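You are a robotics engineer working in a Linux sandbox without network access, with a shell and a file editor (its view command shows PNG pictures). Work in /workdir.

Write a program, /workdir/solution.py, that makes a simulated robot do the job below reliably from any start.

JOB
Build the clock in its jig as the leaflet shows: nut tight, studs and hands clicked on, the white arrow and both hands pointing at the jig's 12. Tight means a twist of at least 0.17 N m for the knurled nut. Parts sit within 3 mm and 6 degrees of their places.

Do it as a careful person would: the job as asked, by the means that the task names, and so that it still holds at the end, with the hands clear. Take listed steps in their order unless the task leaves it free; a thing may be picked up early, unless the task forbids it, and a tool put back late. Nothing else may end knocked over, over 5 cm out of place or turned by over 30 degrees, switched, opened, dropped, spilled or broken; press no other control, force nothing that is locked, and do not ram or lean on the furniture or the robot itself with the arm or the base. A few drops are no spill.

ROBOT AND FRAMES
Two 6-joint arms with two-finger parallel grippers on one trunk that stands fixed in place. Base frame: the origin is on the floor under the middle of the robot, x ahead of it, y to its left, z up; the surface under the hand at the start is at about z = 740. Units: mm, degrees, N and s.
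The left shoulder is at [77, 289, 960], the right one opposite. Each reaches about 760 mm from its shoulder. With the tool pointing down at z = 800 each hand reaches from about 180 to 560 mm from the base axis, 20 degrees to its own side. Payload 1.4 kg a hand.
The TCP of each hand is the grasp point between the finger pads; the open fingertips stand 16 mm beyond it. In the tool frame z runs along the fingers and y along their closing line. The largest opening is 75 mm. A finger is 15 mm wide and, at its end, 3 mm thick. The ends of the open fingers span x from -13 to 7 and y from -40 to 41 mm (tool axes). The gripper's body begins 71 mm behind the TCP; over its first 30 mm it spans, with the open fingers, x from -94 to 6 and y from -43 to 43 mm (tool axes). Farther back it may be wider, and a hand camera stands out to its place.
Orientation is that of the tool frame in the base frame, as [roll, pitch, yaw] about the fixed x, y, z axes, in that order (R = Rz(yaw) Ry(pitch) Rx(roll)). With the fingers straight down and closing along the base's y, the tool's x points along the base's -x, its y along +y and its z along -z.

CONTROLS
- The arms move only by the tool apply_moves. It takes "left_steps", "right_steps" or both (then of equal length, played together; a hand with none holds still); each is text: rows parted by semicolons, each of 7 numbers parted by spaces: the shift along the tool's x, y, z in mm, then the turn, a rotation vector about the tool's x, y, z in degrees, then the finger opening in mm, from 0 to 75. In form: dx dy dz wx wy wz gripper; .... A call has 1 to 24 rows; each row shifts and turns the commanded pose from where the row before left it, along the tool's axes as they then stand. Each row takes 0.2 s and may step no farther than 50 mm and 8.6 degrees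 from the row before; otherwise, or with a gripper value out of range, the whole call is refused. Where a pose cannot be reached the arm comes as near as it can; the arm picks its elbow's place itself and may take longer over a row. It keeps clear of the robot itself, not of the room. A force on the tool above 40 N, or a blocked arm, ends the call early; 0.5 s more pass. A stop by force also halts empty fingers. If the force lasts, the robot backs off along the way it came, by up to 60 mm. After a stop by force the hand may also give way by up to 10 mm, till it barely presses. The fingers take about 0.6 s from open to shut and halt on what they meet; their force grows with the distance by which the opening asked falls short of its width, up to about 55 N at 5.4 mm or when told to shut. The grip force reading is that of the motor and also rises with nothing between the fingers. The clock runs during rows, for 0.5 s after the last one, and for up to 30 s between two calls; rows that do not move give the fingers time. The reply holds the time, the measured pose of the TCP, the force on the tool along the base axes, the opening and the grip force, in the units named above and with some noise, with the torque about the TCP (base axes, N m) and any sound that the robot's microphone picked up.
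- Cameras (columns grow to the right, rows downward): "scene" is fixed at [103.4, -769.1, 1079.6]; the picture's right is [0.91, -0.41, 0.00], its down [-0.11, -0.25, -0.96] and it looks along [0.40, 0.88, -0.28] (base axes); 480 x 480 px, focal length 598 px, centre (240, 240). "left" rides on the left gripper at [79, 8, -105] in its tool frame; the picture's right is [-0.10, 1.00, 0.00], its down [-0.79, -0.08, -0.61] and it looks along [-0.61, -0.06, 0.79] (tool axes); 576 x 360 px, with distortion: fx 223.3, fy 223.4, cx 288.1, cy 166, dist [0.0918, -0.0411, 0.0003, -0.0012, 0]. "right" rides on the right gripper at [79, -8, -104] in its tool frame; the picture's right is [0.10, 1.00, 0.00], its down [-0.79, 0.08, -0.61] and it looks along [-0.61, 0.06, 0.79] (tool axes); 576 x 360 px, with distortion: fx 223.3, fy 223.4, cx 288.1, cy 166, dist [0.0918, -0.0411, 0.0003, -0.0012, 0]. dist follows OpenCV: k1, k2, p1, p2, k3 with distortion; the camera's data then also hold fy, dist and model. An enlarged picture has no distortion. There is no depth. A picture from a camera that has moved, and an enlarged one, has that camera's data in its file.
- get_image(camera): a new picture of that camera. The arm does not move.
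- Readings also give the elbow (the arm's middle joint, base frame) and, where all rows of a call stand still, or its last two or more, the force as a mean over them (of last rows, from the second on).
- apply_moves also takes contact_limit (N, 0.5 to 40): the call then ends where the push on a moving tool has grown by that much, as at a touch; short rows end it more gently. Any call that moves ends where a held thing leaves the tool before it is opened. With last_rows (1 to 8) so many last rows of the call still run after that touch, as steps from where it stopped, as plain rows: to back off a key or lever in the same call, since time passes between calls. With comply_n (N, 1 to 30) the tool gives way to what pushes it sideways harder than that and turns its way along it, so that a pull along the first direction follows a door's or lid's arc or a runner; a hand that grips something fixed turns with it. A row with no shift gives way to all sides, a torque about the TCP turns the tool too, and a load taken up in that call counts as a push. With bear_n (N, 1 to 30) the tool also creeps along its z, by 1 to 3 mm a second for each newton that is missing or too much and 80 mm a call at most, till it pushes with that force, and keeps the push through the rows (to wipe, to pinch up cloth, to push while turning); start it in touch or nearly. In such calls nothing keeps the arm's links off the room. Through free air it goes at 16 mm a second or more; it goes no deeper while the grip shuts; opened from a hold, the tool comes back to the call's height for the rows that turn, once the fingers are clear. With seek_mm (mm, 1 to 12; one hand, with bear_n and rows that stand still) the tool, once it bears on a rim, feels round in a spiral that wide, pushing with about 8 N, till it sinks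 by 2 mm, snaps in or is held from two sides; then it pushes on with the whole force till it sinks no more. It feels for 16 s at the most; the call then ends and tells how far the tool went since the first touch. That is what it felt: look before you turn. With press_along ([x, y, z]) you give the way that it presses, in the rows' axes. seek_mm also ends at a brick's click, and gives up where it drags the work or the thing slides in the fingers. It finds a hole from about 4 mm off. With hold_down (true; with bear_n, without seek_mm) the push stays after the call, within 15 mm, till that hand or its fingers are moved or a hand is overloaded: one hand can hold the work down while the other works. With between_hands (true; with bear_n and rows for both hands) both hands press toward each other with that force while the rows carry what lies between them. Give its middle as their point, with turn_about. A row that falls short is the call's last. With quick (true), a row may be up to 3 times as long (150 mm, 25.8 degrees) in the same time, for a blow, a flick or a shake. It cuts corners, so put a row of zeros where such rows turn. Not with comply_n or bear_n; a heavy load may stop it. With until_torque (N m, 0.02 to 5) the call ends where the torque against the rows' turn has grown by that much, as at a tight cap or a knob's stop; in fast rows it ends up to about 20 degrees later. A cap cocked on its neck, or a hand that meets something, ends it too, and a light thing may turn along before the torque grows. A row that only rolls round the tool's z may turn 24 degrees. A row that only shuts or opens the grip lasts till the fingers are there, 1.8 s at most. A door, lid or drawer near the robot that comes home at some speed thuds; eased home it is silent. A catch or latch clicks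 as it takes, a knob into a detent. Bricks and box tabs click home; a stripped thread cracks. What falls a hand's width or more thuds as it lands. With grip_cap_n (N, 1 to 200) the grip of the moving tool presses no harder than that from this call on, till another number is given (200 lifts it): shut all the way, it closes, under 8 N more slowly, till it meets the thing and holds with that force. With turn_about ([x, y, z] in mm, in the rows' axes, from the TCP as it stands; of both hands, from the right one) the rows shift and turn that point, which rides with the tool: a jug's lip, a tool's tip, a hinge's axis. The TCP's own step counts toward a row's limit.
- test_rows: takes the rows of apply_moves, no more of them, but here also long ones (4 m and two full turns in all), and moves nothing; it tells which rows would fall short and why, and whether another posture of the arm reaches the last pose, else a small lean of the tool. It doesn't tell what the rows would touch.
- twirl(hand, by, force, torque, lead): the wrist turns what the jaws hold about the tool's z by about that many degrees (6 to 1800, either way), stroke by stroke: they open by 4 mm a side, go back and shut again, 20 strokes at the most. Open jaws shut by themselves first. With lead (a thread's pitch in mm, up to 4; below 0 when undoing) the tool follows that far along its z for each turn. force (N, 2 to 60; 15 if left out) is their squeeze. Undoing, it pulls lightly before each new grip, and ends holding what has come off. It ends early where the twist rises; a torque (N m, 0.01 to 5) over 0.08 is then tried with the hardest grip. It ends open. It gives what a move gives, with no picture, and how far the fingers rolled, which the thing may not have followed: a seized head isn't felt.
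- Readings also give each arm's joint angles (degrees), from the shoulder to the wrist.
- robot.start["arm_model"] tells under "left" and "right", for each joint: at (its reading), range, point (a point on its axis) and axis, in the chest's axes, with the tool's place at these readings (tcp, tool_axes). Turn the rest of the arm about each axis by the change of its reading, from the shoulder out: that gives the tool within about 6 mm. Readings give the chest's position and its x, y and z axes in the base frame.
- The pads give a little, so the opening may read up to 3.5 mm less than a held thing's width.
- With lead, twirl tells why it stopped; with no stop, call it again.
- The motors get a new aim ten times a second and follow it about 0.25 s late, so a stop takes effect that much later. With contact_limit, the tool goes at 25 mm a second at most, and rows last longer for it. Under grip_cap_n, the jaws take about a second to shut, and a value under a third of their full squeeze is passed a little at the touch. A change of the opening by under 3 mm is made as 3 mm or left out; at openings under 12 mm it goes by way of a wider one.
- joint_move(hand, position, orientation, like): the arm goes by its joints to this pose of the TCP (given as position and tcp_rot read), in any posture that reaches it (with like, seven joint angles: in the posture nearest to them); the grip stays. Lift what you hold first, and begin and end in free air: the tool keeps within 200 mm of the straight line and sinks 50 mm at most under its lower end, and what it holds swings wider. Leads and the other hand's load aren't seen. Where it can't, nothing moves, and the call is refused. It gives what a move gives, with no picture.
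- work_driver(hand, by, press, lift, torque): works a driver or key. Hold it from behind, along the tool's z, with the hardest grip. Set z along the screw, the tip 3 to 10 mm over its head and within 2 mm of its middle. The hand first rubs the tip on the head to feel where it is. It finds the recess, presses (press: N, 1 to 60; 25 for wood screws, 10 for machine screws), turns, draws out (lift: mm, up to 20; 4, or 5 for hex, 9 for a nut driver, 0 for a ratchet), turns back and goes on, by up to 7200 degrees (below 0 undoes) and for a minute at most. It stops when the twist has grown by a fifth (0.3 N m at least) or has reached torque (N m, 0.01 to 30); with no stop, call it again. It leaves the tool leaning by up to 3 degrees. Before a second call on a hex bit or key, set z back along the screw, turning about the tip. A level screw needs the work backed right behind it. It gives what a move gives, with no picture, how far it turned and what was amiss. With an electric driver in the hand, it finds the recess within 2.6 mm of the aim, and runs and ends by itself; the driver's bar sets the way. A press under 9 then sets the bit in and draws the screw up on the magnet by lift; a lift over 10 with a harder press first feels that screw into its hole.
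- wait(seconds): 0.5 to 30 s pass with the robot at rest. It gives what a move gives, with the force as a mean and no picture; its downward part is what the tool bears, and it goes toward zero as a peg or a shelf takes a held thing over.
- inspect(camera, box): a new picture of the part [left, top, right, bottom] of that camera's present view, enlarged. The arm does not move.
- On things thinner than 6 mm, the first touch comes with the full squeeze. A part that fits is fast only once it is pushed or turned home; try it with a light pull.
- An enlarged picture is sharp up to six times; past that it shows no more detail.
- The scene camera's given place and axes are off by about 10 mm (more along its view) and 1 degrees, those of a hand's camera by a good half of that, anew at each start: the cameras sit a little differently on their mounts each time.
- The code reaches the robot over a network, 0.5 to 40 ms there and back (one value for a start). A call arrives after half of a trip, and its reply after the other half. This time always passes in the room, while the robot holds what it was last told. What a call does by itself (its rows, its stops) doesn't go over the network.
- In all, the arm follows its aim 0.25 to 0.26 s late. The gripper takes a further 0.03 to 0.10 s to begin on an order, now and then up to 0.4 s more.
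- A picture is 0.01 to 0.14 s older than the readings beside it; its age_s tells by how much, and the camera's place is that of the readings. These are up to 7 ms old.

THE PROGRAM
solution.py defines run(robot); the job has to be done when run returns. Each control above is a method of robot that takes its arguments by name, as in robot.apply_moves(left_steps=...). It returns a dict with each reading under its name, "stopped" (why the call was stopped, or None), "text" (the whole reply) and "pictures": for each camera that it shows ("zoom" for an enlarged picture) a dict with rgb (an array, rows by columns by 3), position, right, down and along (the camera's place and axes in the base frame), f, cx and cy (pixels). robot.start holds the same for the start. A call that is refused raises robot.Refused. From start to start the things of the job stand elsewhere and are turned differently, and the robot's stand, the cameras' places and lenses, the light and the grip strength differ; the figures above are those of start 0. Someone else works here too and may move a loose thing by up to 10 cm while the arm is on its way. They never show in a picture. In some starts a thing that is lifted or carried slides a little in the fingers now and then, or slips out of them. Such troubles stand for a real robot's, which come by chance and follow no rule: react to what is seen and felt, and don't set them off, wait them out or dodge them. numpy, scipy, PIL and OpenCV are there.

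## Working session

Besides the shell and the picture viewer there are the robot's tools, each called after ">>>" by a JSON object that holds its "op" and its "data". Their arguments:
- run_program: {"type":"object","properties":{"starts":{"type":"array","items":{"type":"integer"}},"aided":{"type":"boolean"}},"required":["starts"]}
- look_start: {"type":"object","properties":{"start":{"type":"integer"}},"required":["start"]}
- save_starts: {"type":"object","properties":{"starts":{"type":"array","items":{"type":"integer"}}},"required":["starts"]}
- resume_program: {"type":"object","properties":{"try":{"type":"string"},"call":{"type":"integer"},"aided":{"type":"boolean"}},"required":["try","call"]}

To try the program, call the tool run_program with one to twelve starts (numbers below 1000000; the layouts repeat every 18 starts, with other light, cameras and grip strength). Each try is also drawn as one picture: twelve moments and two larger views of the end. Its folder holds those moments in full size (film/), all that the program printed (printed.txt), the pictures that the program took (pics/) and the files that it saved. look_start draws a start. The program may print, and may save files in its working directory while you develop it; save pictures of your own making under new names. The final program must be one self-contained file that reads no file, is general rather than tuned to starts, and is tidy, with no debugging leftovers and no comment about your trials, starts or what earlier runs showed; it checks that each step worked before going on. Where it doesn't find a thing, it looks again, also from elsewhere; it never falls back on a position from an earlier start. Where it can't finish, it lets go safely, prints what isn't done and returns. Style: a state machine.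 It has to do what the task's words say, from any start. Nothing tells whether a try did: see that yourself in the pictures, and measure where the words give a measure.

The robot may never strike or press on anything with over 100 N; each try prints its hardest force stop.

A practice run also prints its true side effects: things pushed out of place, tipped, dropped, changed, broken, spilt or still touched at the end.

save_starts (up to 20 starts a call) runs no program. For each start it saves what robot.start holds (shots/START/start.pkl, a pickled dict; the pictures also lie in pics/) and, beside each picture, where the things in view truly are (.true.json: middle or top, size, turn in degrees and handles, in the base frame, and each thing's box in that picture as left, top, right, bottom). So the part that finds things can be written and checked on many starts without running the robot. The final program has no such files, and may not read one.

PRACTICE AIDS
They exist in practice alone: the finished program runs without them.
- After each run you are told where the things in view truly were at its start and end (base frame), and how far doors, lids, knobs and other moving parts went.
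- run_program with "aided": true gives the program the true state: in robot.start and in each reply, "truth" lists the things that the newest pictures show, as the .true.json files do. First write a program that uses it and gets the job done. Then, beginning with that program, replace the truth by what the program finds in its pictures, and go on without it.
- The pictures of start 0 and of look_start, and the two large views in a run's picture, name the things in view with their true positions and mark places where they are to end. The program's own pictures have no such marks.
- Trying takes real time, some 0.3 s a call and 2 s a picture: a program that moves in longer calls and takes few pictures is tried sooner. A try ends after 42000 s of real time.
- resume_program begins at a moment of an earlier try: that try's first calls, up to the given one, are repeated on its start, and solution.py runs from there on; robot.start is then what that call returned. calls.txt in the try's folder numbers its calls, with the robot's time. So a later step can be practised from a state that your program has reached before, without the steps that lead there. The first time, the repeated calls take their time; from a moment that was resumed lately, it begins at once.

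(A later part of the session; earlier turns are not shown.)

```bash
cd /workdir && cat src/face.py src/job.py; cat exp/p1.py
```

```text
# ---------------------------------------------------------------- the face

def rim_grasp(side):
    """The tool's pose against the face when it holds the rim, with the camera to this side."""
    return shift(-84, 0, FACE_TOP / 2) @ ry(90) @ rz(90 * side)


def view_face(cell, arm):
    """Looks at the face from above till its arrow shows; returns its pose as seen."""
    face = cell.face
    for turn, tilt in ((0, -10), (45, 0), (-45, 0), (80, 10), (-80, 10)):
        cell.face_toward(arm, at(face.pose), 340, turn, tilt)
        view = cell.look(arm, FACE, face.pose, 50, face)
        match = locate(view, FACE, [face.pose @ rz(yaw) for yaw in range(0, 30, 3)], 110, [10, 10, 5, 3, 3, 3])
        view = cell.look(arm, FACE, match.pose, -25, face)
        pose, contrast = view.facing(fit(view, FACE, match.pose, [5, 5, 5, 3, 3, 3]).pose, ARROW, 30)
        match = best_of([fit(view, FACE, pose, [5, 5, 5, 3, 3, 3])])
        if match.score > 0.5 and contrast > 8:
            face.move(level(match.pose, face.pose[2, 3]))
            return match.pose
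    raise Trouble('the arrow of the face is not to be seen')


class FaceCarrier:
    """Carries the face by its rim in the left hand, while the right camera guides it onto the shaft."""

    def __init__(self, cell, movement):
        self.cell, self.arm, self.movement, self.held = cell, cell.left, movement, None

    def best_hold(self, centre, side, pitches, gap, lift):
        """The best heading and pitch at which the hand can hold the face there, come, go and lift."""
        cell, arm, found = self.cell, self.arm, []
        for heading, (rank, pitch) in itertools.product(range(-140, 141, 4), enumerate(pitches)):
            frame = shift(*centre) @ rz(heading)
            on_stand = centre[2] < TABLE + STAND_TOP + 10
            pose = frame @ (shift(-84) @ ry(pitch) @ shift(84) if on_stand else ry(pitch)) @ rim_grasp(side)
            poses = np.array([pose, pose @ shift(z=-48), raised(pose, lift), raised(pose @ shift(z=-48), 70)])
            space = room(arm.solve_roughly(poses)).min()
            if space > 2 and (on_stand or heading < 25):
                found.append((min(space, 16) - 1.5 * rank - abs(heading + 40) / 40, poses))
        for merit, poses in sorted(found, key=lambda entry: -entry[0]):
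            if all(cell.free(arm, pose, gap, 3, [cell.face]) for pose in poses):
                return merit, poses[0]
        return -np.inf, None

    def plan(self):
        ways = []
        for side in BOTH:
            first, take = self.best_hold(at(self.cell.face.pose), side, (14, 11, 17, 8), 26, 130)
            second, leave = self.best_hold(apply(self.movement.pose, THREAD_TOP * UP), side, (6, 8, 4, 10, 12), 14, 80)
            ways.append((first + second, side, take, leave))
        merit, side, take, leave = max(ways, key=lambda way: way[0])
        if merit == -np.inf:
            raise Trouble('no grasp brings the face to the jig')
        self.held = inverse(rim_grasp(side)) @ rz(yaw_of(self.cell.face.pose) - bearing(take[:, 2]))
        return take, leave

    def watch(self):
        """Sees with the right camera where the face truly hangs."""
        if not 4 < self.arm.gap < 8:
            raise Lost('the face is not between the fingers')
        guess = self.arm.pose() @ self.held
        view = self.cell.right.look(at(guess), 190)
        view.cover(gripper(6), self.arm.pose(), 4)
        match = locate(view, FACE, [guess @ rz(yaw) for yaw in (0, -4, 4, -8, 8, -12, 12)], 30, [5, 5, 5, 3, 3, 3])
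        match = fit(view, FACE, match.pose, [5, 5, 5, 3, 3, 3], (14, 10, 7, 5, 3, 2, 2))
        if match.score < 0.42:
            raise Trouble('the right camera does not make out the face')
        self.held = inverse(self.arm.pose()) @ match.pose

    def take(self, pose):
        cell, arm = self.cell, self.arm
        arm.opening = 26
        cell.take_to(arm, raised(pose @ shift(z=-48), 25))
        arm.reach(pose @ shift(z=-48), tries=1)
        before = cell.face.pose
        pose = cell.refit(arm, cell.face, 14) @ inverse(before) @ pose
        arm.reach(pose @ shift(z=-40), 3, 2, 2)
        arm.glide(pose, 6)
        arm.settle(pose, swings=5)
        arm.set_opening(0, grip_cap_n=200)
        if not 4 < arm.gap < 8:
            raise Lost('the fingers missed the face')
        arm.load = cell.face

    def carry(self, pose):
        arm = self.arm
        arm.glide(raised(arm.pose(), TABLE + 170 - arm.pose()[2, 3]), 8)
        goal = arm.solve(pose)
        arm.travel(list(np.linspace(arm.aim, goal, 3 + int(np.abs(goal - arm.aim).max() / 3))))

    def thread(self, pose, shaft):
        """Lowers the face over the shaft till it sits on the thread."""
        arm = self.arm

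        def over(height):
            return shift(*apply(shaft, height * UP) - at(pose @ self.held)) @ pose

        def offset():
            self.watch()
            return apply(inverse(shaft), at(arm.pose() @ self.held))

        arm.reach(raised(pose, 45), tries=1)
        self.watch()
        for _ in range(4):
            for _ in range(4):
                arm.reach(over(PIN_TOP + 8), 1, 3, 2)
                if np.hypot(*offset()[:2]) < 1.4:
                    break
            arm.settle(over(THREAD_TOP + 2))
            if offset()[2] < PIPE_TOP + 3:
                arm.settle(over(THREAD_TOP - 6), (0, 0, -1))
                if offset()[2] > THREAD_TOP - 2:
                    arm.stir(over(THREAD_TOP - 4), 1, 2)
                return
        raise Trouble('the face does not go onto the shaft')

    def let_go(self):
        arm = self.arm
        arm.relax()
        if arm.load:
            self.cell.face.pose, arm.load = level(arm.pose() @ self.held, TABLE + STAND_TOP), None
        arm.set_opening(14)
        arm.glide(arm.pose() @ shift(z=-48), 4)
        arm.glide(raised(arm.pose(), 80))

    def transfer(self):
        cell, right, movement = self.cell, self.cell.right, self.movement
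        take, leave = self.plan()
        cell.face_toward(right, apply(movement.pose, 40 * UP), 400, 30, 20)
        place = inverse(cell.jig.pose) @ movement.pose
        guess = cell.refit(right, cell.jig) @ place
        view = cell.look(right, MOVEMENT, guess, 10, movement)
        shaft = locate(view, MOVEMENT, [guess], 3, [1, 1, 0.1, 0.05, 0.05, 2]).pose
        try:
            self.take(take)
            self.carry(raised(leave, 80))
            self.thread(leave, shaft)
        except Trouble:
            if self.arm.load and self.arm.gap > 4:
                self.carry(raised(take, 130))
                self.arm.glide(raised(take, 15), 6)
            raise
        finally:
            self.let_go()


def nudge_face(cell, turn):
    """Turns the face on its shaft by drawing the side of the shut fingers along its rim."""
    arm, centre, ways = cell.left, shift(*at(cell.face.pose)), []
    angles = np.linspace(-turn / 2, turn / 2, 4 + int(abs(turn) / 3))
    for middle, heading, tilt in itertools.product(range(0, 360, 10), (90, -90), (0, 15, 30)):
        finger = pinch((104.5, 0, -4), heading, tilt)
        space = room(arm.solve_roughly(np.array([centre @ rz(middle + a) @ finger for a in angles[[0, -1]]]))).min()
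        ways.append((min(space, 25) - tilt / 2 - apart(at(centre @ rz(middle) @ finger), at(arm.foot)) / 50, middle, finger))
    for _, middle, finger in sorted(ways, key=lambda way: -way[0]):
        frames = [centre @ rz(middle + angle) for angle in angles]
        if all(cell.free(arm, frame @ shift(5) @ finger, 0, 8, [cell.face]) for frame in frames[::2] + frames[-1:]):
            break
    else:
        raise Trouble('the fingers do not get at the rim of the face')
    pushes = [-2.6 * frame[:3, 0] for frame in frames]
    arm.set_opening(0, grip_cap_n=20)
    cell.go(arm, frames[0] @ shift(10, 0, 30) @ finger)
    arm.reach(frames[0] @ shift(6) @ finger, 2, 2, 2)
    arm.settle(frames[0] @ finger, pushes[0], 4)
    path = [arm.solve(frame @ finger) + arm.bias for frame in frames]
    swing = arm.swing(path[0]) / 2
    arm.send([joints + arm.lean(joints, push) + swing * (-1) ** i for i, (joints, push) in enumerate(zip(path, pushes))])
    arm.settle(frames[-1] @ finger, pushes[-1], 4)
    arm.settle(frames[-1] @ shift(10) @ finger, swings=2)
    arm.glide(frames[-1] @ shift(10, 0, 60) @ finger)


# ---------------------------------------------------------------- the nut

SNUG, TIGHT = 0.25, 0.33    # N m; twice what is asked, as the reading holds some friction
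NUT_SEAT = shift(z=FACE_TOP + 2)


class NutDriver:
    """Screws the nut down with the fingers, stroke by stroke."""

    def __init__(self, cell, nut):
        self.cell, self.nut = cell, nut
        nut.pose = cell.face.pose @ NUT_SEAT
        self.arm, self.poses = self.best_stroke(at(nut.pose) + 4 * UP)

    def best_stroke(self, point):
        """The arm and the poses of the longest easy stroke, clockwise round the nut."""
        ways = []
        for arm, tilt in itertools.product(self.cell.arms, range(0, 46, 5)):
            headings = bearing(point - at(arm.foot)) + np.arange(120, -121, -7.5)
            poses = np.array([pinch(point, heading, tilt) for heading in headings])
            easy = room(arm.solve_roughly(poses)) > 5
            easy[easy] = [self.cell.free(arm, pose, NUTS.opening, 2, [self.nut]) for pose in poses[easy]]
            for good, run in itertools.groupby(range(len(poses)), key=lambda i: easy[i]):
                run = list(run)
                spare = max(0, len(run) - 25) // 2
                ways += [(min(len(run), 25) - abs(tilt - 10) / 5, arm, poses[run[spare:spare + 25]])] * int(good)
        if not ways:
            raise Trouble('no hand gets at the nut')
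        return max(ways, key=lambda way: way[0])[1:]

    def grip(self):
        """Takes hold of the nut at the beginning of the stroke."""
        arm = self.arm
        now = np.abs(self.poses - arm.pose())[:, :3, :3].sum(axis=(1, 2)).argmin()
        arm.send([arm.solve(pose) + arm.bias for pose in self.poses[now::-1]])
        arm.reach(self.poses[0], 2, 2.5, 2)
        arm.set_opening(0, grip_cap_n=25)
        if abs(arm.gap - NUTS.width) > 3:
            raise Trouble('the fingers missed the nut')

    def turn(self, poses, **options):
        """Turns the nut through these poses; tells whether it went all the way."""
        arm = self.arm
        path = [arm.solve(pose) + arm.bias for pose in poses]
        try:
            arm.send([joints + arm.lean(joints, (0, 0, -2)) for joints in path], grip_cap_n=200, **options)
        except Trouble:
            return False
        return True

    def stroke(self):
        """Turns the nut on; where it resists, feels in small steps whether it is tight."""
        arm, twist = self.arm, 0
        self.grip()
        if not self.turn(self.poses[1:], until_torque=SNUG):
            arm.set_opening(NUTS.opening)
            self.grip()
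            for pose in self.poses[1:7]:
                if twist > TIGHT or not self.turn([pose]):
                    break
                twist = arm.torque[2]
            arm.relax()
        arm.set_opening(NUTS.opening)
        return twist > TIGHT

    def screw(self):
        """Goes on till the nut is tight, which it tells, or till the loose face has crept off the 12."""
        cell, arm, middle = self.cell, self.arm, self.poses[len(self.poses) // 2]
        arm.opening = NUTS.opening
        cell.go(arm, raised(middle, HOVER))
        arm.reach(middle, tries=1)
        for _ in range(round(2700 / 7.5 / len(self.poses))):
            tight = self.stroke()
            if tight or not -1.5 < yaw_of(inverse(cell.jig.pose) @ cell.refit(arm, cell.face, 8, (0, -3, 3))) < 4.5:
                break
        arm.relax()
        arm.glide(raised(arm.pose(), HOVER), 7)
        return tight


# ---------------------------------------------------------------- the state machine

class State(enum.Enum):
    """The steps in the leaflet's order; each value says what is undone as long as the step is."""
    SURVEY = 'the table is not surveyed'
    PARTS = 'the parts are not found'
    MOVEMENT = 'the movement is not in its nest'
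    GASKET = 'the gasket is not on the shaft'
    FACE = 'the face is not on the shaft'
    ARROW = "the arrow does not point at the jig's 12"
    WASHER = 'the washer is not on the shaft'
    NUT = 'the nut is not on the thread'
    TIGHTEN = 'the nut is not tight'
    QUARTER_STUDS = 'not all quarter studs are clicked on'
    HOUR_STUDS = 'not all hour studs are clicked on'
    HOUR_HAND = 'the hour hand is not clicked on'
    MINUTE_HAND = 'the minute hand is not clicked on'
    CHECK = 'the finished clock has not passed its check'
    DONE = None


class Job:
    """Runs each state till it has seen that its step worked; after trouble it recovers and tries again."""

    TRIES = 5

    def __init__(self, robot):
        self.robot, self.cell = robot, Cell(robot)
        self.fitter = Fitter(self.cell)
        self.state, self.seated = State.SURVEY, {}

    def run(self):
        order, failures = list(State), collections.Counter()
        while self.state is not State.DONE and failures[self.state] < self.TRIES:
            try:
                if failures[self.state]:
                    self.recover()
                getattr(self, self.state.name.lower())()
                self.state = order[order.index(self.state) + 1]
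            except (Trouble, self.robot.Refused) as trouble:
                print(f'{self.state.name}: {trouble}.')
                failures[self.state] += 1
        self.withdraw()
        undone = [state.value for state in order[order.index(self.state):-1]]
        print(f"Not done: {'; '.join(undone)}." if undone else 'The clock is built.')

    def withdraw(self):
        """Lets go of whatever the hands hold and takes them clear of the work."""
        for arm in sorted(self.cell.arms, key=lambda arm: arm.pose()[2, 3]):
            try:
                arm.anchor()
                arm.load = None
                arm.set_opening(arm.gap + 12)
                arm.glide(raised(arm.pose(), HOVER))
                self.cell.park(arm)
            except (Trouble, self.robot.Refused) as trouble:
                print(f'While withdrawing: {trouble}.')

    def recover(self):
        """Clears the hands and finds everything anew."""
        cell = self.cell
        self.withdraw()
        if self.state is not State.SURVEY:
            for arm, thing in ((cell.right, cell.tray), (cell.left, cell.jig)):
                thing.move(level(discover(cell, arm, thing.name, at(thing.pose), thing)[1].pose, TABLE))
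            view_face(cell, cell.left)
            cell.things = [thing for thing in cell.things if not isinstance(thing, Part) or thing.seated]
            self.parts()

    def mount(self, kind, base, height):
        if kind not in self.seated:
            place = rz(yaw_of(self.cell.jig.pose) - yaw_of(base.pose)) @ shift(z=height)
            self.seated[kind] = self.fitter.install(kind, base, [place])

    def mount_studs(self, kind, hours):
        face = self.cell.face
        while empty := [hour for hour in hours if hour not in self.seated]:
            part = self.fitter.install(kind, face, [FACE_HOLES[hour] for hour in empty])
            self.seated[min(empty, key=lambda hour: apart(at(face.pose @ FACE_HOLES[hour]), at(part.pose)))] = part
        self.make_fast()

    def clicked_parts(self):
        """The studs and hands on the clock, each with how it is seen to lie against its seat."""
        cell = self.cell
        steps = {part: None for part in cell.face.mounted if part.kind.snaps}
        for turn in (0, 60, -60):
            if unseen := [part for part, step in steps.items() if step is None]:
                cell.face_toward(cell.left, at(cell.face.pose), 260, turn, 10)
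            for part in unseen:
                steps[part] = self.fitter.misfit(cell.left, part, cell.face, inverse(cell.face.pose) @ part.pose)
        return steps.items()

    def make_fast(self):
        """If a part has been heard to pop loose, presses the parts home again, the highest first."""
        face = self.cell.face

        def loose():
            return sum(part.kind.snaps for part in face.mounted) > sum(arm.snaps for arm in self.cell.arms)

        if loose():
            heights = {part: step[2] for part, step in self.clicked_parts() if step is not None}
            for part in sorted(heights, key=heights.get, reverse=True):
                if loose():
                    self.fitter.press_home(part, face)

    def face_in_jig(self):
        """The step from the face's place in the jig to where it is seen."""
        cell = self.cell
        face = view_face(cell, cell.left)
        jig = cell.refit(cell.left, cell.jig, 20, range(-12, 13, 3))
        cell.face.move(level(face, cell.face.pose[2, 3]))
        return to_step(inverse(raised(jig, POST_TOP)) @ face)

    def survey(self):
        survey(self.cell)

    def parts(self):
        finder = self.fitter.finder
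        finder.search(KINDS, apply(self.cell.tray.pose, [160, -180, 0]),
                      lambda: all(len(finder.parts(kind)) >= kind.count for kind in KINDS), 8)

    def movement(self):
        self.mount(MOVEMENTS, self.cell.jig, PLATE_TOP)

    def gasket(self):
        self.mount(GASKETS, self.seated[MOVEMENTS], CASE_TOP)

    def face(self):
        cell = self.cell
        if apart(at(view_face(cell, cell.left)), at(cell.jig.pose)) > 8:
            FaceCarrier(cell, self.seated[MOVEMENTS]).transfer()
        step = self.face_in_jig()
        if np.abs(step[:3]).max() > 7 or lean_of(from_step(step)) > 2:
            raise Trouble('the face does not lie on the posts')
        cell.face.pose = level(cell.face.pose, TABLE + POST_TOP)
        cell.jig.mounted.append(cell.face)

    def arrow(self):
        """Leaves the arrow a little short of the 12, as the nut draws the face along."""
        for _ in range(10):
            short = yaw_of(from_step(self.face_in_jig())) - 1.5
            if abs(short) < 1.3:
                return
            nudge_face(self.cell, -np.clip(1.1 * short + np.sign(short), -60, 60))
        if abs(self.face_in_jig()[5]) > 5:
            raise Trouble('the face does not turn to the 12')

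    def washer(self):
        self.mount(WASHERS, self.cell.face, FACE_TOP)

    def nut(self):
        self.mount(NUTS, self.cell.face, FACE_TOP + 8)

    def tighten(self):
        for _ in range(10):
            driver = NutDriver(self.cell, self.seated[NUTS])
            if driver.screw():
                step = self.fitter.misfit(driver.arm, driver.nut, self.cell.face, NUT_SEAT)
                if step is None or step[2] < 2:
                    return
            self.arrow()
        raise Trouble('the nut does not get tight')

    def quarter_studs(self):
        self.mount_studs(QUARTER_STUDS, range(0, 12, 3))

    def hour_studs(self):
        self.mount_studs(HOUR_STUDS, [hour for hour in range(12) if hour % 3])

    def hour_hand(self):
        self.mount(HOUR_HANDS, self.cell.face, 19)
        self.make_fast()

    def minute_hand(self):
        self.mount(MINUTE_HANDS, self.cell.face, 28)
        self.make_fast()

    def check(self):
        turn = self.face_in_jig()[5]
        if abs(turn) > 6:
            raise Trouble(State.ARROW.value)
        for part, step in self.clicked_parts():
            if step is None:
                raise Trouble(f'a {part.name} is not seen in its place')
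            if part.kind.pointed and abs(turn + yaw_of(inverse(self.cell.face.pose) @ part.pose) + step[5]) > 6:
                raise Trouble(f'the {part.name} does not point at the 12')


def run(robot):
    Job(robot).run()

# ---- dev driver: logs and checkpoints
def _wrap(owner,name,before=None,after=None):
    f=getattr(owner,name) if owner else globals()[name]
    def g(*a,**k):
        if before: before(*a,**k)
        r=f(*a,**k)
        if after: after(r,*a,**k)
        return r
    if owner: setattr(owner,name,g)
    else: globals()[name]=g
def P(p): return '%s y%.0f l%.1f'%(at(p).round(1),yaw_of(p),lean_of(p))
def G(g):
    t=np.degrees(np.arcsin(np.clip(-g.pose[2,0],-1,1)))
    return '%s@%s h%.0f t%.0f %s'%(g.arm.side[0],at(g.rest.pose).round(),bearing(-g.pose[:,0]),t,g.rest.base.name if g.rest.base else '')
_print=print
def print(*a,**k):
    if k: _print(*a,**k)
    else: say('PRINT',*a)
def st(arm,tag,goal=None):
    say('  ',tag,arm.side[0],(apply(arm.pose(),TIP[0])-apply(goal,TIP[0])).round(1) if goal is not None else at(arm.pose()).round(1),'F',arm.force,'gap %.1f'%arm.gap)
_wrap(Planner,'route',after=lambda r,s,part,goals: say('plan',part.name,at(part.pose).round(1),'y%.0f l%.0f'%part.kind.stance(part.pose),' > '.join(G(g) for g in r)))
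_wrap(Fitter,'transfer',before=lambda s,part,a,b: say('LEG',part.name,'l%.0f'%lean_of(part.pose),G(a),'>',G(b)))
_wrap(Arm,'reach',after=lambda r,s,pose,*a,**k: st(s,'reach',pose))
_wrap(Grip,'placing',after=lambda r,s,*a: setattr(Dev,'goal',r))
_wrap(Arm,'lower',after=lambda r,s,z: st(s,'LOWER %.1f'%(s.pose()[2,3]-z),Dev.goal if s.load else None))
_wrap(Grip,'work_in',after=lambda r,s,g: st(s.arm,'WORKED %s %.1f'%(s.kind.name,r),g))
_wrap(Arm,'stir',after=lambda r,s,pose,*a,**k: st(s,'stir',pose))
_wrap(Arm,'set_opening',after=lambda r,s,*a,**k: st(s,'opening %.0f'%s.opening))
_wrap(Arm,'settle',after=lambda r,s,pose,force=(0,0,0),*a,**k: sys._getframe(2).f_code.co_name in('work_in','press','pick','lay','thread','nudge_face') and st(s,'settle %s %s'%(sys._getframe(2).f_code.co_name,np.round(force,1)),pose))
_wrap(Grip,'watch',after=lambda r,s,*a: say('   held vs plan',(at(s.held)-at(s.planned)).round(1),to_step(s.held@inverse(s.planned))[3:].round(1)))
def _rf(r,*a,**k):
    f=sys._getframe(2)
    if f.f_code.co_name=='feel_in':
        L=f.f_locals; e=inverse(r@L['place'])@L['self'].part.pose; say('   SEEN',np.r_[apply(e,L['kind'].foot)[:2],e[2,3]].round(1),'y%.1f'%yaw_of(e) if L['kind'].pointed else '')
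_wrap(Cell,'refit',after=_rf)
_wrap(Grip,'feel_in',after=lambda r,s,*a: say('   FELT',s.kind.name,r))
_wrap(Grip,'play',after=lambda r,s,*a: say('   play',at(r).round(1)))
_wrap(NutDriver,'turn',after=lambda r,s,p,**k: say('   TURN',len(p),r,s.arm.torque[2]))
_wrap(Job,'face_in_jig',after=lambda r,s: say('   INJIG',r.round(1)))
_wrap(Fitter,'misfit',after=lambda r,s,arm,part,*a: say('MISFIT',part.name,r))
_wrap(Fitter,'install',before=lambda s,kind,*a: save(Dev.job,'install '+kind.name))
_cred=Finder.credible
def _c(view,kind,m,seen):
    r=_cred(view,kind,m,seen)
    if r or seen<.5:
        say('   recognise',kind.name,bool(r),'%.2f/%.2f/%.2f'%(m.score,m.weakest,m.seen),P(m.pose)); overlay(view,[(kind.shape,m.pose)],'rec %s %.2f %s'%(kind.name,m.score,bool(r)),'rec')
        with open('views.pkl','ab') as f: pickle.dump(('recognise',_names()[id(kind.shape)],m.pose,m.score,[pack(view)]),f)
    return r
Finder.credible=staticmethod(_c)
SKIP=open('/workdir/exp/SKIP').read().split()
for _s in list(State)[:-1]:
    def _b(job,_s=_s):
        save(job,'STATE '+_s.name)
        if _s.name==STOP: raise KeyboardInterrupt
    if _s.name in SKIP: setattr(Job,_s.name.lower(),lambda job:None)
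    _wrap(Job,_s.name.lower(),before=_b)
STOP=open('/workdir/exp/STOP').read().strip()
Job.TRIES=2
def run(robot):
    spy=Spy(robot)
    if RESUME:
        Dev.job=restore(RESUME)
        for a in Dev.job.cell.arms: a.snaps=getattr(a,'snaps',0)
    else: Dev.job=Job(spy)
    try: Dev.job.run()
    except KeyboardInterrupt: say('stopped for development')
    except Exception: say(traceback.format_exc()); _print(traceback.format_exc()[-200:])
    say('END real %.0f cpu %.0f'%(time.time()-Dev.t0,time.process_time()))
```

```bash
cd /workdir && cat src/dev.py build.sh exp/ed.py exp/ck.py sm.sh lg.sh; cat exp/t1.py
```

```text
# ================================================================ DEV HARNESS (not part of the final program)
import os, pickle, sys, time, traceback
cv2.setNumThreads(1)
try:
    import ctypes, glob as _g
    for _l in _g.glob(os.path.dirname(np.__file__)+'/../numpy.libs/libscipy_openblas*'): ctypes.CDLL(_l).scipy_openblas_set_num_threads64_(1)
except Exception as e: print(e)
np.set_printoptions(precision=2, suppress=True, linewidth=200)
class Dev:
    calls=0; t=0; pics=0; f=None; robot=None; t0=time.time(); overlays=True
def say(*a):
    if Dev.f is None: Dev.f=open('log.txt','w',buffering=1)
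    print('%4d %5.0f'%(Dev.calls,Dev.t),*[('%.2f'%x if isinstance(x,(float,np.floating)) else x) for x in a],file=Dev.f)
class Spy:
    def __init__(s,robot): s.r=robot; s.start=robot.start; s.Refused=robot.Refused; Dev.robot=s
    def __getattr__(s,name):
        def call(**k):
            Dev.calls+=1; r=getattr(s.r,name)(**k); Dev.t=r.get('t',Dev.t); Dev.last=r
            if name not in('inspect','get_image'):
                extra=[l for l in r['text'].split('\n') if l.strip() and not l.startswith(('left_','right_','t:','chest')) and 'joints allow a turn' not in l and not l.startswith('stops so far')]
                if extra: say('   >>',name,' | '.join(extra)[:400])
            return r
        return call
def _names(): return {id(v):k for k,v in globals().items() if isinstance(v,Shape) or type(v).__name__=='Kind'}
def save(obj,tag=''):
    N=_names(); 
    class P(pickle.Pickler):
        def persistent_id(s,o):
            if o is Dev.robot: return 'robot'
            if isinstance(o,type) and globals().get(o.__name__) is o and o.__module__==Spy.__module__: return o.__name__
            return N.get(id(o))
    with open('ck_%d.pkl'%Dev.calls,'wb') as f: P(f).dump(obj)
    say('== checkpoint',tag,'real %.0f cpu %.0f'%(time.time()-Dev.t0,time.process_time()))
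def restore(path):
    if not path.endswith('.pkl'):
        import glob
        st=Dev.robot.start; best=[]
        for lg in glob.glob(path+'*/log.txt'):
            for l in open(lg):
                if '== checkpoint' in l and abs(float(l.split()[1])-st['t'])<12:
                    f=os.path.dirname(lg)+'/ck_%s.pkl'%l.split()[0]; c=restore(f).cell
                    best.append((sum(np.linalg.norm(at(a.as_read(a.joints))-st[a.side+'_position']) for a in c.arms),f))
        path=min(best)[1]; say('resuming',min(best))
    class U(pickle.Unpickler):
        def persistent_load(s,k): return Dev.robot if k=='robot' else globals()[k]
    if 'ck_' in path: Dev.calls=int(path.split('_')[-1][:-4])
    return U(open(path,'rb')).load()
_vinit=View.__init__
def _vi(s,arm,picture): _vinit(s,arm,picture); s.rgb=picture['rgb']; s.call=Dev.calls
View.__init__=_vi
def overlay(v,items,text='',name=''):
    im=v.rgb[:,:,::-1].copy(); im[cv2.Canny(v.clear*255,1,2)>0]=(0,160,0)
    for (sh,T),col in zip(items,itertools.cycle([(255,0,255),(0,0,255),(0,255,0)])):
        im[v.index(v.project(v.outline(sh,T)[0]))]=col
    cv2.putText(im,'%d %s'%(v.call,text),(4,350),0,.55,(0,0,255),1); os.makedirs('o',exist_ok=True)
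    cv2.imwrite('o/%04d%s.jpg'%(v.call,name),im,[cv2.IMWRITE_JPEG_QUALITY,93,cv2.IMWRITE_JPEG_SAMPLING_FACTOR,cv2.IMWRITE_JPEG_SAMPLING_FACTOR_444])
_fit,_best=fit,best_of; _of={}
def fit(view,shape,*a,**k):
    m=_fit(view,shape,*a,**k); views=[view]
    if len(_of)>300: _of.pop(next(iter(_of)))
    _of[id(m.pose)]=(views,shape,m); return m
def best_of(ms):
    m=_best(list(ms))
    if id(m.pose) in _of:
        views,shape,_=_of[id(m.pose)]; n=_names().get(id(shape),'?'); who=sys._getframe(1).f_code.co_name
        if who=='locate': who=sys._getframe(2).f_code.co_name
        say('   see',who,n,'%.2f/%.2f'%(m.score,m.seen),at(m.pose).round(1),'yaw %.1f lean %.1f'%(yaw_of(m.pose),lean_of(m.pose)))
        with open('views.pkl','ab') as f: pickle.dump((who,n,m.pose,m.score,[pack(v) for v in views]),f)
        if Dev.overlays: overlay(views[-1],[(shape,m.pose)],'%s %s %.2f'%(who,n,m.score),n)
    _of.clear(); return m

def pack(v): return dict(call=v.call,eye=v.eye,tool=v.tool,focal=v.focal,centre=v.centre,side=v.arm.side,joints=v.joints,gap=v.arm.gap,clear=cv2.imencode('.png',v.clear)[1],rgb=cv2.imencode('.jpg',v.rgb,[cv2.IMWRITE_JPEG_QUALITY,97,cv2.IMWRITE_JPEG_SAMPLING_FACTOR,cv2.IMWRITE_JPEG_SAMPLING_FACTOR_444])[1])
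#!/bin/bash
# build.sh final | build.sh exp/file.py [checkpoint]
cd /workdir
for p in $(cat src/ORDER); do cat src/$p.py; done > solution.py
if [ "$1" != final ]; then cat src/dev.py >> solution.py; echo "RESUME='${2:+/workdir/$2}'" >> solution.py; cat exp/h.py $1 >> solution.py; fi
python3 -m py_compile solution.py && (python3 -m pyflakes solution.py 2>/dev/null; wc -l solution.py)
def sub(f,a,b):
    f='/workdir/'+(f if '/' in f else 'src/%s.py'%f); s=open(f).read(); assert s.count(a)==1,(f,a,s.count(a)); open(f,'w').write(s.replace(a,b))
def between(f,a,z,b):
    f='/workdir/'+(f if '/' in f else 'src/%s.py'%f); s=open(f).read(); assert s.count(a)==1,(f,a,s.count(a)); i=s.index(a); j=s.index(z,i+len(a)) if z else len(s); open(f,'w').write(s[:i]+b+s[j:])
# offline: load a checkpoint with the current sources
exec(open('/workdir/exp/lib3.py').read())
class _R:
    class Refused(Exception): pass
def load(path):
    class U(pickle.Unpickler):
        def persistent_load(s,k): return _R if k=='robot' else globals()[k]
    return U(open('/workdir/runs/'+path+'.pkl','rb')).load()
def G(g):
    t=np.degrees(np.arcsin(np.clip(-g.pose[2,0],-1,1)))
    return '%s@%s h%.0f t%.0f %s'%(g.arm.side[0],at(g.rest.pose).round(),bearing(-g.pose[:,0]),t,g.rest.base.name if g.rest.base else '')
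#!/bin/bash
# sm.sh RUN : troubles and states of each start
cd /workdir; for d in $(ls -d runs/$1_* | sort -V); do echo "## $d: $(grep 'checkpoint STATE' $d/log.txt | awk '{printf "%s@%s ", substr($6,1,4), $1}') $(tail -1 $d/log.txt | sed 's/  */ /g')"; grep -E "PRINT|Error|leant|thud|stopped|refus" $d/log.txt | grep -v "for development" | sed -e 's/  */ /g' | cut -c1-${W:-130} | head -${N:-14}; done
#!/bin/bash
# lg.sh RUN_startN [from] [to] [exclude]  : compact log between two call numbers
cd /workdir; awk -v a=${2:-0} -v b=${3:-99999} '($1+0>=a && $1+0<=b) || $1+0==0' runs/$1/log.txt | sed -e 's/  */ /g' -e 's/\[ /[/g' -e 's/ \]/]/g' -e 's/^ *\([0-9]*\) [0-9]* /\1 /' | grep -vE "${4:-zzzz}" | cut -c1-${W:-170}
import re,glob,sys,numpy as np
def nums(s): return [float(x) for x in re.findall(r'-?\d+\.?\d*',s)]
legs=[]
for d in sorted(glob.glob('/workdir/runs/%s_*'%sys.argv[1])):
    cur=None
    for l in open(d+'/log.txt'):
        if ' LEG ' in l:
            m=re.search(r'LEG (.*) l(\d+) (\w)@.* t(-?\d+) .*> .*h(-?\d+) t(-?\d+) ?(\w*)',l)
            cur=dict(run=d.split('start')[1],call=int(l.split()[0]),kind=m[1],lean=int(m[2]),arm=m[3],t0=int(m[4]),t=int(m[6]),base=m[7],ev=[],snap=0,felt=[],press=0); legs.append(cur)
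        elif cur:
            if ' LOWER ' in l: cur['last']='L'
            if ' stir ' in l: cur['last']='s'
            if ' SEEN ' in l: cur['ev'].append((cur['last'],*nums(l.split('SEEN')[1])[:3]))
            if ' FELT ' in l: cur['felt'].append('True' in l)
            if 'settle press' in l: cur['press']+=1
            if 'heard' in l: cur['snap']+=l.count('snap')-l.count('pop')
if __name__=='__main__':
  import collections
  T=collections.defaultdict(list)
  for g in legs:
    if g['felt']: T[g['kind'].split()[1],g['base'],int(np.digitize(g['t'],[-27,-12,27]))].append('%d%s'%(len(g['felt']),'' if g['felt'][-1] and (g['snap'] or g['base']=='tray') else ('!' if g['felt'][-1] else 'x')))
  for k in sorted(T): print(k,' '.join(T[k]))
  for g in legs:
    if len(sys.argv)>2 and eval(sys.argv[2]):
        print(g['run'],g['call'],g['kind'][0],g['base'],'t%d'%g['t'],'snap',g['snap'],' '.join(('|' if e[0]=='L' else '')+'%.1f/%.1f'%(np.hypot(e[1],e[2]),e[3]) for e in g['ev'][:12]))
```

```bash
cd /workdir && python3 exp/t1.py 055 "g['t']<=-28 and g['felt']" | cut -c1-220; df -h /workdir | tail -1
```

```text
('stud', 'face', 0) 1 1 1 1 1 9x 9x 1! 1 9x 9x 8
('stud', 'face', 2) 1 1 1 1 1 1 1 3 1 1 1 5 1 1 2 1 1 1 1 1 2 1 1 1 2 1 1 2 1 1 1x 1 1 2 1 2 1 1 1 2! 1 1 2 2 1 1 1 2 1 1 1 1 1 1 1 2 1 1 1 1 1 1 1 1 1 1 1 1 1 1 1 1 1 1 1 1 1 9x 1! 2! 1! 1! 1! 2! 1! 1! 1! 1! 1! 1! 1!
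('stud', 'face', 3) 2 1 1 1 1 1 2 1 1 1 3 1 1 1 2 1
('stud', 'tray', 0) 1 1 1 1 9x 2 1 1 1 2 1 1 9x 9x 9x 1 1 9x 1 1 1 9x 1 1 1 1 1 9x 9x 9x 6 1 1 9x 2 1 9x 9x 9x 9x 9x 9x 9x 9x 1 1 2 1 2 1 1
('stud', 'tray', 2) 1 1
0 842 q face t-40 snap 1 |1.5/3.6 0.4/1.6
0 917 q face t-40 snap 1 |1.2/4.6 1.7/0.4
0 1121 h face t-40 snap 1 |1.5/1.0
0 1196 h tray t-35 snap 0 |1.3/4.0 0.8/2.1
0 1267 h tray t-30 snap 0 |0.6/2.5
0 1380 h tray t-35 snap 0 |0.5/2.4
0 1582 h tray t-30 snap 0 |1.4/5.1 0.9/1.9
1 1087 h tray t-35 snap 0 |1.5/6.8 1.3/2.9 |2.4/7.6 2.4/7.0 |1.7/6.8 1.2/6.7 |2.3/6.9 2.4/6.0 |2.4/6.9 2.6/6.9 |2.6/7.4 2.5/7.1
1 1213 h tray t-35 snap 0 |2.6/4.7 4.0/4.4 |1.6/4.8 0.9/1.6
1 1308 h tray t-30 snap 0 |2.7/4.1 1.9/2.2
1 1388 h tray t-35 snap 0 |1.6/4.4 1.2/1.5
1 1604 h tray t-35 snap 0 |1.4/5.8 0.3/1.6
2 1103 h face t-40 snap 1 |0.2/4.3 0.5/1.9
2 1179 h tray t-30 snap 0 |0.6/3.3 0.3/3.7 |0.8/2.9
2 1421 h tray t-35 snap 0 |1.3/6.2 0.9/2.9
3 945 h face t-40 snap 1 |0.3/5.3 1.6/0.9
3 980 h tray t-35 snap 0 |0.3/2.3
3 1063 h tray t-35 snap 0 |0.8/8.1 3.0/5.3 |1.0/4.6 2.5/5.4 |1.1/8.4 0.6/5.7 |2.6/8.0 3.1/4.5 |0.8/7.5 2.5/5.1 |1.0/7.8 1.6/8.2
3 1193 h tray t-35 snap 0 |1.2/8.0 2.5/4.1 |3.5/9.1 0.4/6.0 |1.9/8.9 0.3/5.5 |1.5/8.4 0.4/5.4 |0.6/4.0 0.6/5.4 |0.5/4.2 2.8/4.6
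3 1324 h tray t-35 snap 0 |1.0/8.5 1.4/5.1 |1.8/8.3 1.9/5.6 |0.4/4.2 0.8/5.4 |2.8/7.4 2.0/7.8 |0.6/6.9 1.7/3.6 |0.6/7.3 1.5/4.4
3 1455 h tray t-35 snap 0 |0.3/3.2
3 1540 h tray t-35 snap 0 |0.3/2.8
4 947 h tray t-35 snap 0 |0.4/4.9 0.1/5.2 |0.4/4.7 0.1/5.0 |0.4/4.6 0.2/5.1 |0.4/4.3 0.6/4.7 |1.5/7.0 0.5/3.7 |1.8/5.4 1.1/4.5
4 1076 h tray t-35 snap 0 |0.2/3.0
4 1165 h face t-40 snap 0 |0.9/4.1 0.9/5.0 |3.0/6.8 2.7/2.3 |4.2/8.3 0.9/5.5 |3.6/8.1 1.0/5.9 |4.0/8.4 0.7/5.2 |5.5/7.4 |3.1/7.1
4 1287 h face t-40 snap 0 |1.5/6.7 2.0/3.8 |1.1/5.1 3.5/2.9 |2.7/7.1 2.2/5.9 |3.5/6.8 1.0/5.1 |4.2/6.8 1.1/5.0 |1.8/7.4 1.1/6.1
4 1416 h face t-40 snap 0 |3.9/4.8 0.5/0.2
4 1553 h face t-40 snap 1 |1.4/7.6 0.4/3.1
4 1614 h tray t-35 snap 0 |0.6/3.0
4 1679 h tray t-40 snap 0 |0.8/2.2
4 1928 h tray t-35 snap 0 |0.6/3.5 0.2/3.7 |0.8/3.1 0.4/3.5 |0.8/3.3 0.5/3.3 |0.1/3.4 0.4/3.5 |0.8/3.4 0.2/3.5 |0.7/3.7 0.3/3.8
4 2054 h tray t-35 snap 0 |0.6/3.3 0.5/3.1
5 971 q tray t-35 snap 0 |0.7/3.9 0.9/1.5
5 1193 h tray t-35 snap 0 |1.7/7.3 0.5/2.6
5 1272 h tray t-35 snap 0 |0.4/1.6
5 1341 h tray t-40 snap 0 |1.8/6.0 0.8/1.4
5 1434 h tray t-35 snap 0 |0.3/8.2 0.8/5.3 |0.5/5.1 1.2/6.0 |1.1/8.1 0.4/5.5 |2.2/9.3 0.6/6.6 |1.5/7.8 3.0/5.1 |2.1/10.3 0.9/8.7
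5 1562 h tray t-35 snap 0 |0.4/4.8 0.4/5.4 |1.5/9.0 0.3/5.6 |0.5/5.0 0.6/5.8 |0.5/5.3 0.5/5.9 |0.4/5.6 0.5/5.2 |2.7/9.1 0.3/5.9
5 1689 h tray t-35 snap 0 |0.5/5.3 0.4/5.4 |2.8/9.3 0.6/5.7 |1.9/9.1 0.5/5.5 |1.8/8.9 1.5/6.1 |1.7/8.7 2.6/6.4 |0.9/8.9 2.5/6.8
5 1820 h tray t-35 snap 0 |0.8/4.0 0.8/3.9 |0.9/4.1 0.7/3.8 |0.8/7.6 0.8/3.7 |0.7/3.7 0.6/3.6 |0.9/4.2 0.7/3.7 |0.5/3.4 0.6/3.1
5 1962 h tray t-35 snap 0 |0.8/4.1 0.9/1.4
6 1030 h tray t-35 snap 0 |0.8/1.6
6 1088 h tray t-35 snap 0 |0.6/7.6 3.2/3.9 |0.6/7.7 3.1/4.2 |1.0/7.2 2.7/4.0 |1.1/3.7 3.0/3.7 |1.3/3.1 2.9/3.9 |1.0/7.1 3.3/4.0
6 1219 h tray t-35 snap 0 |1.4/6.8 0.6/3.3 |0.8/2.5
6 1348 h tray t-35 snap 0 |2.3/7.2 0.7/2.7
7 1042 q tray t-35 snap 0 |2.1/8.6 1.1/5.9 |1.7/6.8 3.0/3.7 |0.5/6.8 1.0/5.5 |0.8/7.6 1.7/5.6 |2.0/7.1 1.5/5.3 |1.3/6.3 3.4/3.8
7 1174 q tray t-35 snap 0 |0.9/4.6 0.9/5.5 |0.5/6.9 0.8/5.1 |0.2/8.3 1.5/5.8 |0.7/4.4 1.0/5.5 |1.8/7.5 3.4/4.1 |0.1/7.9 1.6/5.2
7 1302 q tray t-35 snap 0 |0.8/4.0 1.2/5.1 |0.9/6.2 1.7/5.9 |1.8/7.8 2.6/4.5 |0.8/8.5 3.0/5.1 |2.1/6.6 3.8/3.8 |0.4/6.9 3.8/4.2
7 1429 q tray t-35 snap 0 |1.0/7.4 3.1/4.4 |0.4/7.5 4.6/4.7 |1.3/6.8 4.1/4.0 |1.5/6.2 4.2/3.2 |2.3/7.3 4.0/3.8 |1.2/7.0 0.8/4.8
7 1559 q tray t-35 snap 0 |1.5/8.0 2.5/4.6 |1.1/8.2 0.8/5.4 |1.8/8.2 1.3/5.6 |0.6/4.4 0.8/5.1 |2.1/7.7 0.6/4.9 |1.5/7.6 1.0/4.4
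7 1687 q tray t-35 snap 0 |0.5/8.1 2.9/5.1 |1.8/8.4 0.9/5.5 |0.5/7.3 4.6/3.9 |1.2/7.7 3.9/4.2 |0.2/7.1 1.1/6.0 |0.8/5.9 1.0/4.7
7 1817 q tray t-35 snap 0 |1.9/7.4 1.3/4.1 |0.8/7.5 3.0/4.4 |0.9/6.7 2.0/4.4 |0.9/7.3 2.8/3.9 |2.3/7.6 3.0/4.3 |2.5/7.5 1.2/5.3
7 1945 q tray t-35 snap 0 |1.2/6.1 2.7/3.6 |0.9/7.5 2.7/4.8 |1.6/7.9 2.7/5.1 |0.8/6.0 1.3/5.3 |1.3/7.0 0.8/4.6 |1.3/7.3 1.2/5.1
7 2075 q tray t-35 snap 0 |0.4/3.2
7 2275 h tray t-35 snap 0 |0.9/2.0
7 2332 h tray t-35 snap 0 |1.4/8.2 0.4/4.1 |0.7/3.2 0.6/3.1
7 2431 h tray t-35 snap 0 |0.8/1.9
7 2498 h tray t-35 snap 0 |2.4/4.6 1.8/3.6 |1.4/4.2 1.1/-0.2
8 1015 q tray t-35 snap 0 |0.6/2.3
8 1338 h face t-40 snap 0 |3.8/4.8 2.0/5.2 |4.2/5.1 1.4/5.4 |4.8/4.6 4.5/1.2 |2.5/4.4 3.8/0.6 |5.8/4.9 |3.8/4.4 3.9/0.6 |3.5/4.6
8 1464 h face t-40 snap 0 |4.8/5.8 6.0/1.9 |4.1/6.3 5.3/2.3 |4.1/5.7 5.0/2.0 |4.6/6.1 5.0/2.7 |5.1/5.8 |3.0/5.4 5.4/1.6 |2.1/6.1
8 1593 h face t-40 snap 1 |0.9/4.7 3.4/0.8 |2.1/4.6 4.3/0.5 |0.8/4.4 0.4/4.5 |3.1/4.2 4.1/0.5 |2.6/4.0 3.7/-0.0 |1.3/4.2 3.9/0.4
8 1744 h tray t-35 snap 0 |1.3/5.4 0.8/1.2
/dev/vda        252G  8.4G   73G  11% /
```

```bash
cd /workdir && python3 exp/t1.py 055 "g['t']>-28 and g['felt']" | tail -n +6 | awk '{$3="";$4="";$6="";print}' | sed 's/  */ /g' | cut -c1-110 | paste - - | column -t -s $'\t' | cut -c1-170
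```

```text
bash: column: command not found
```

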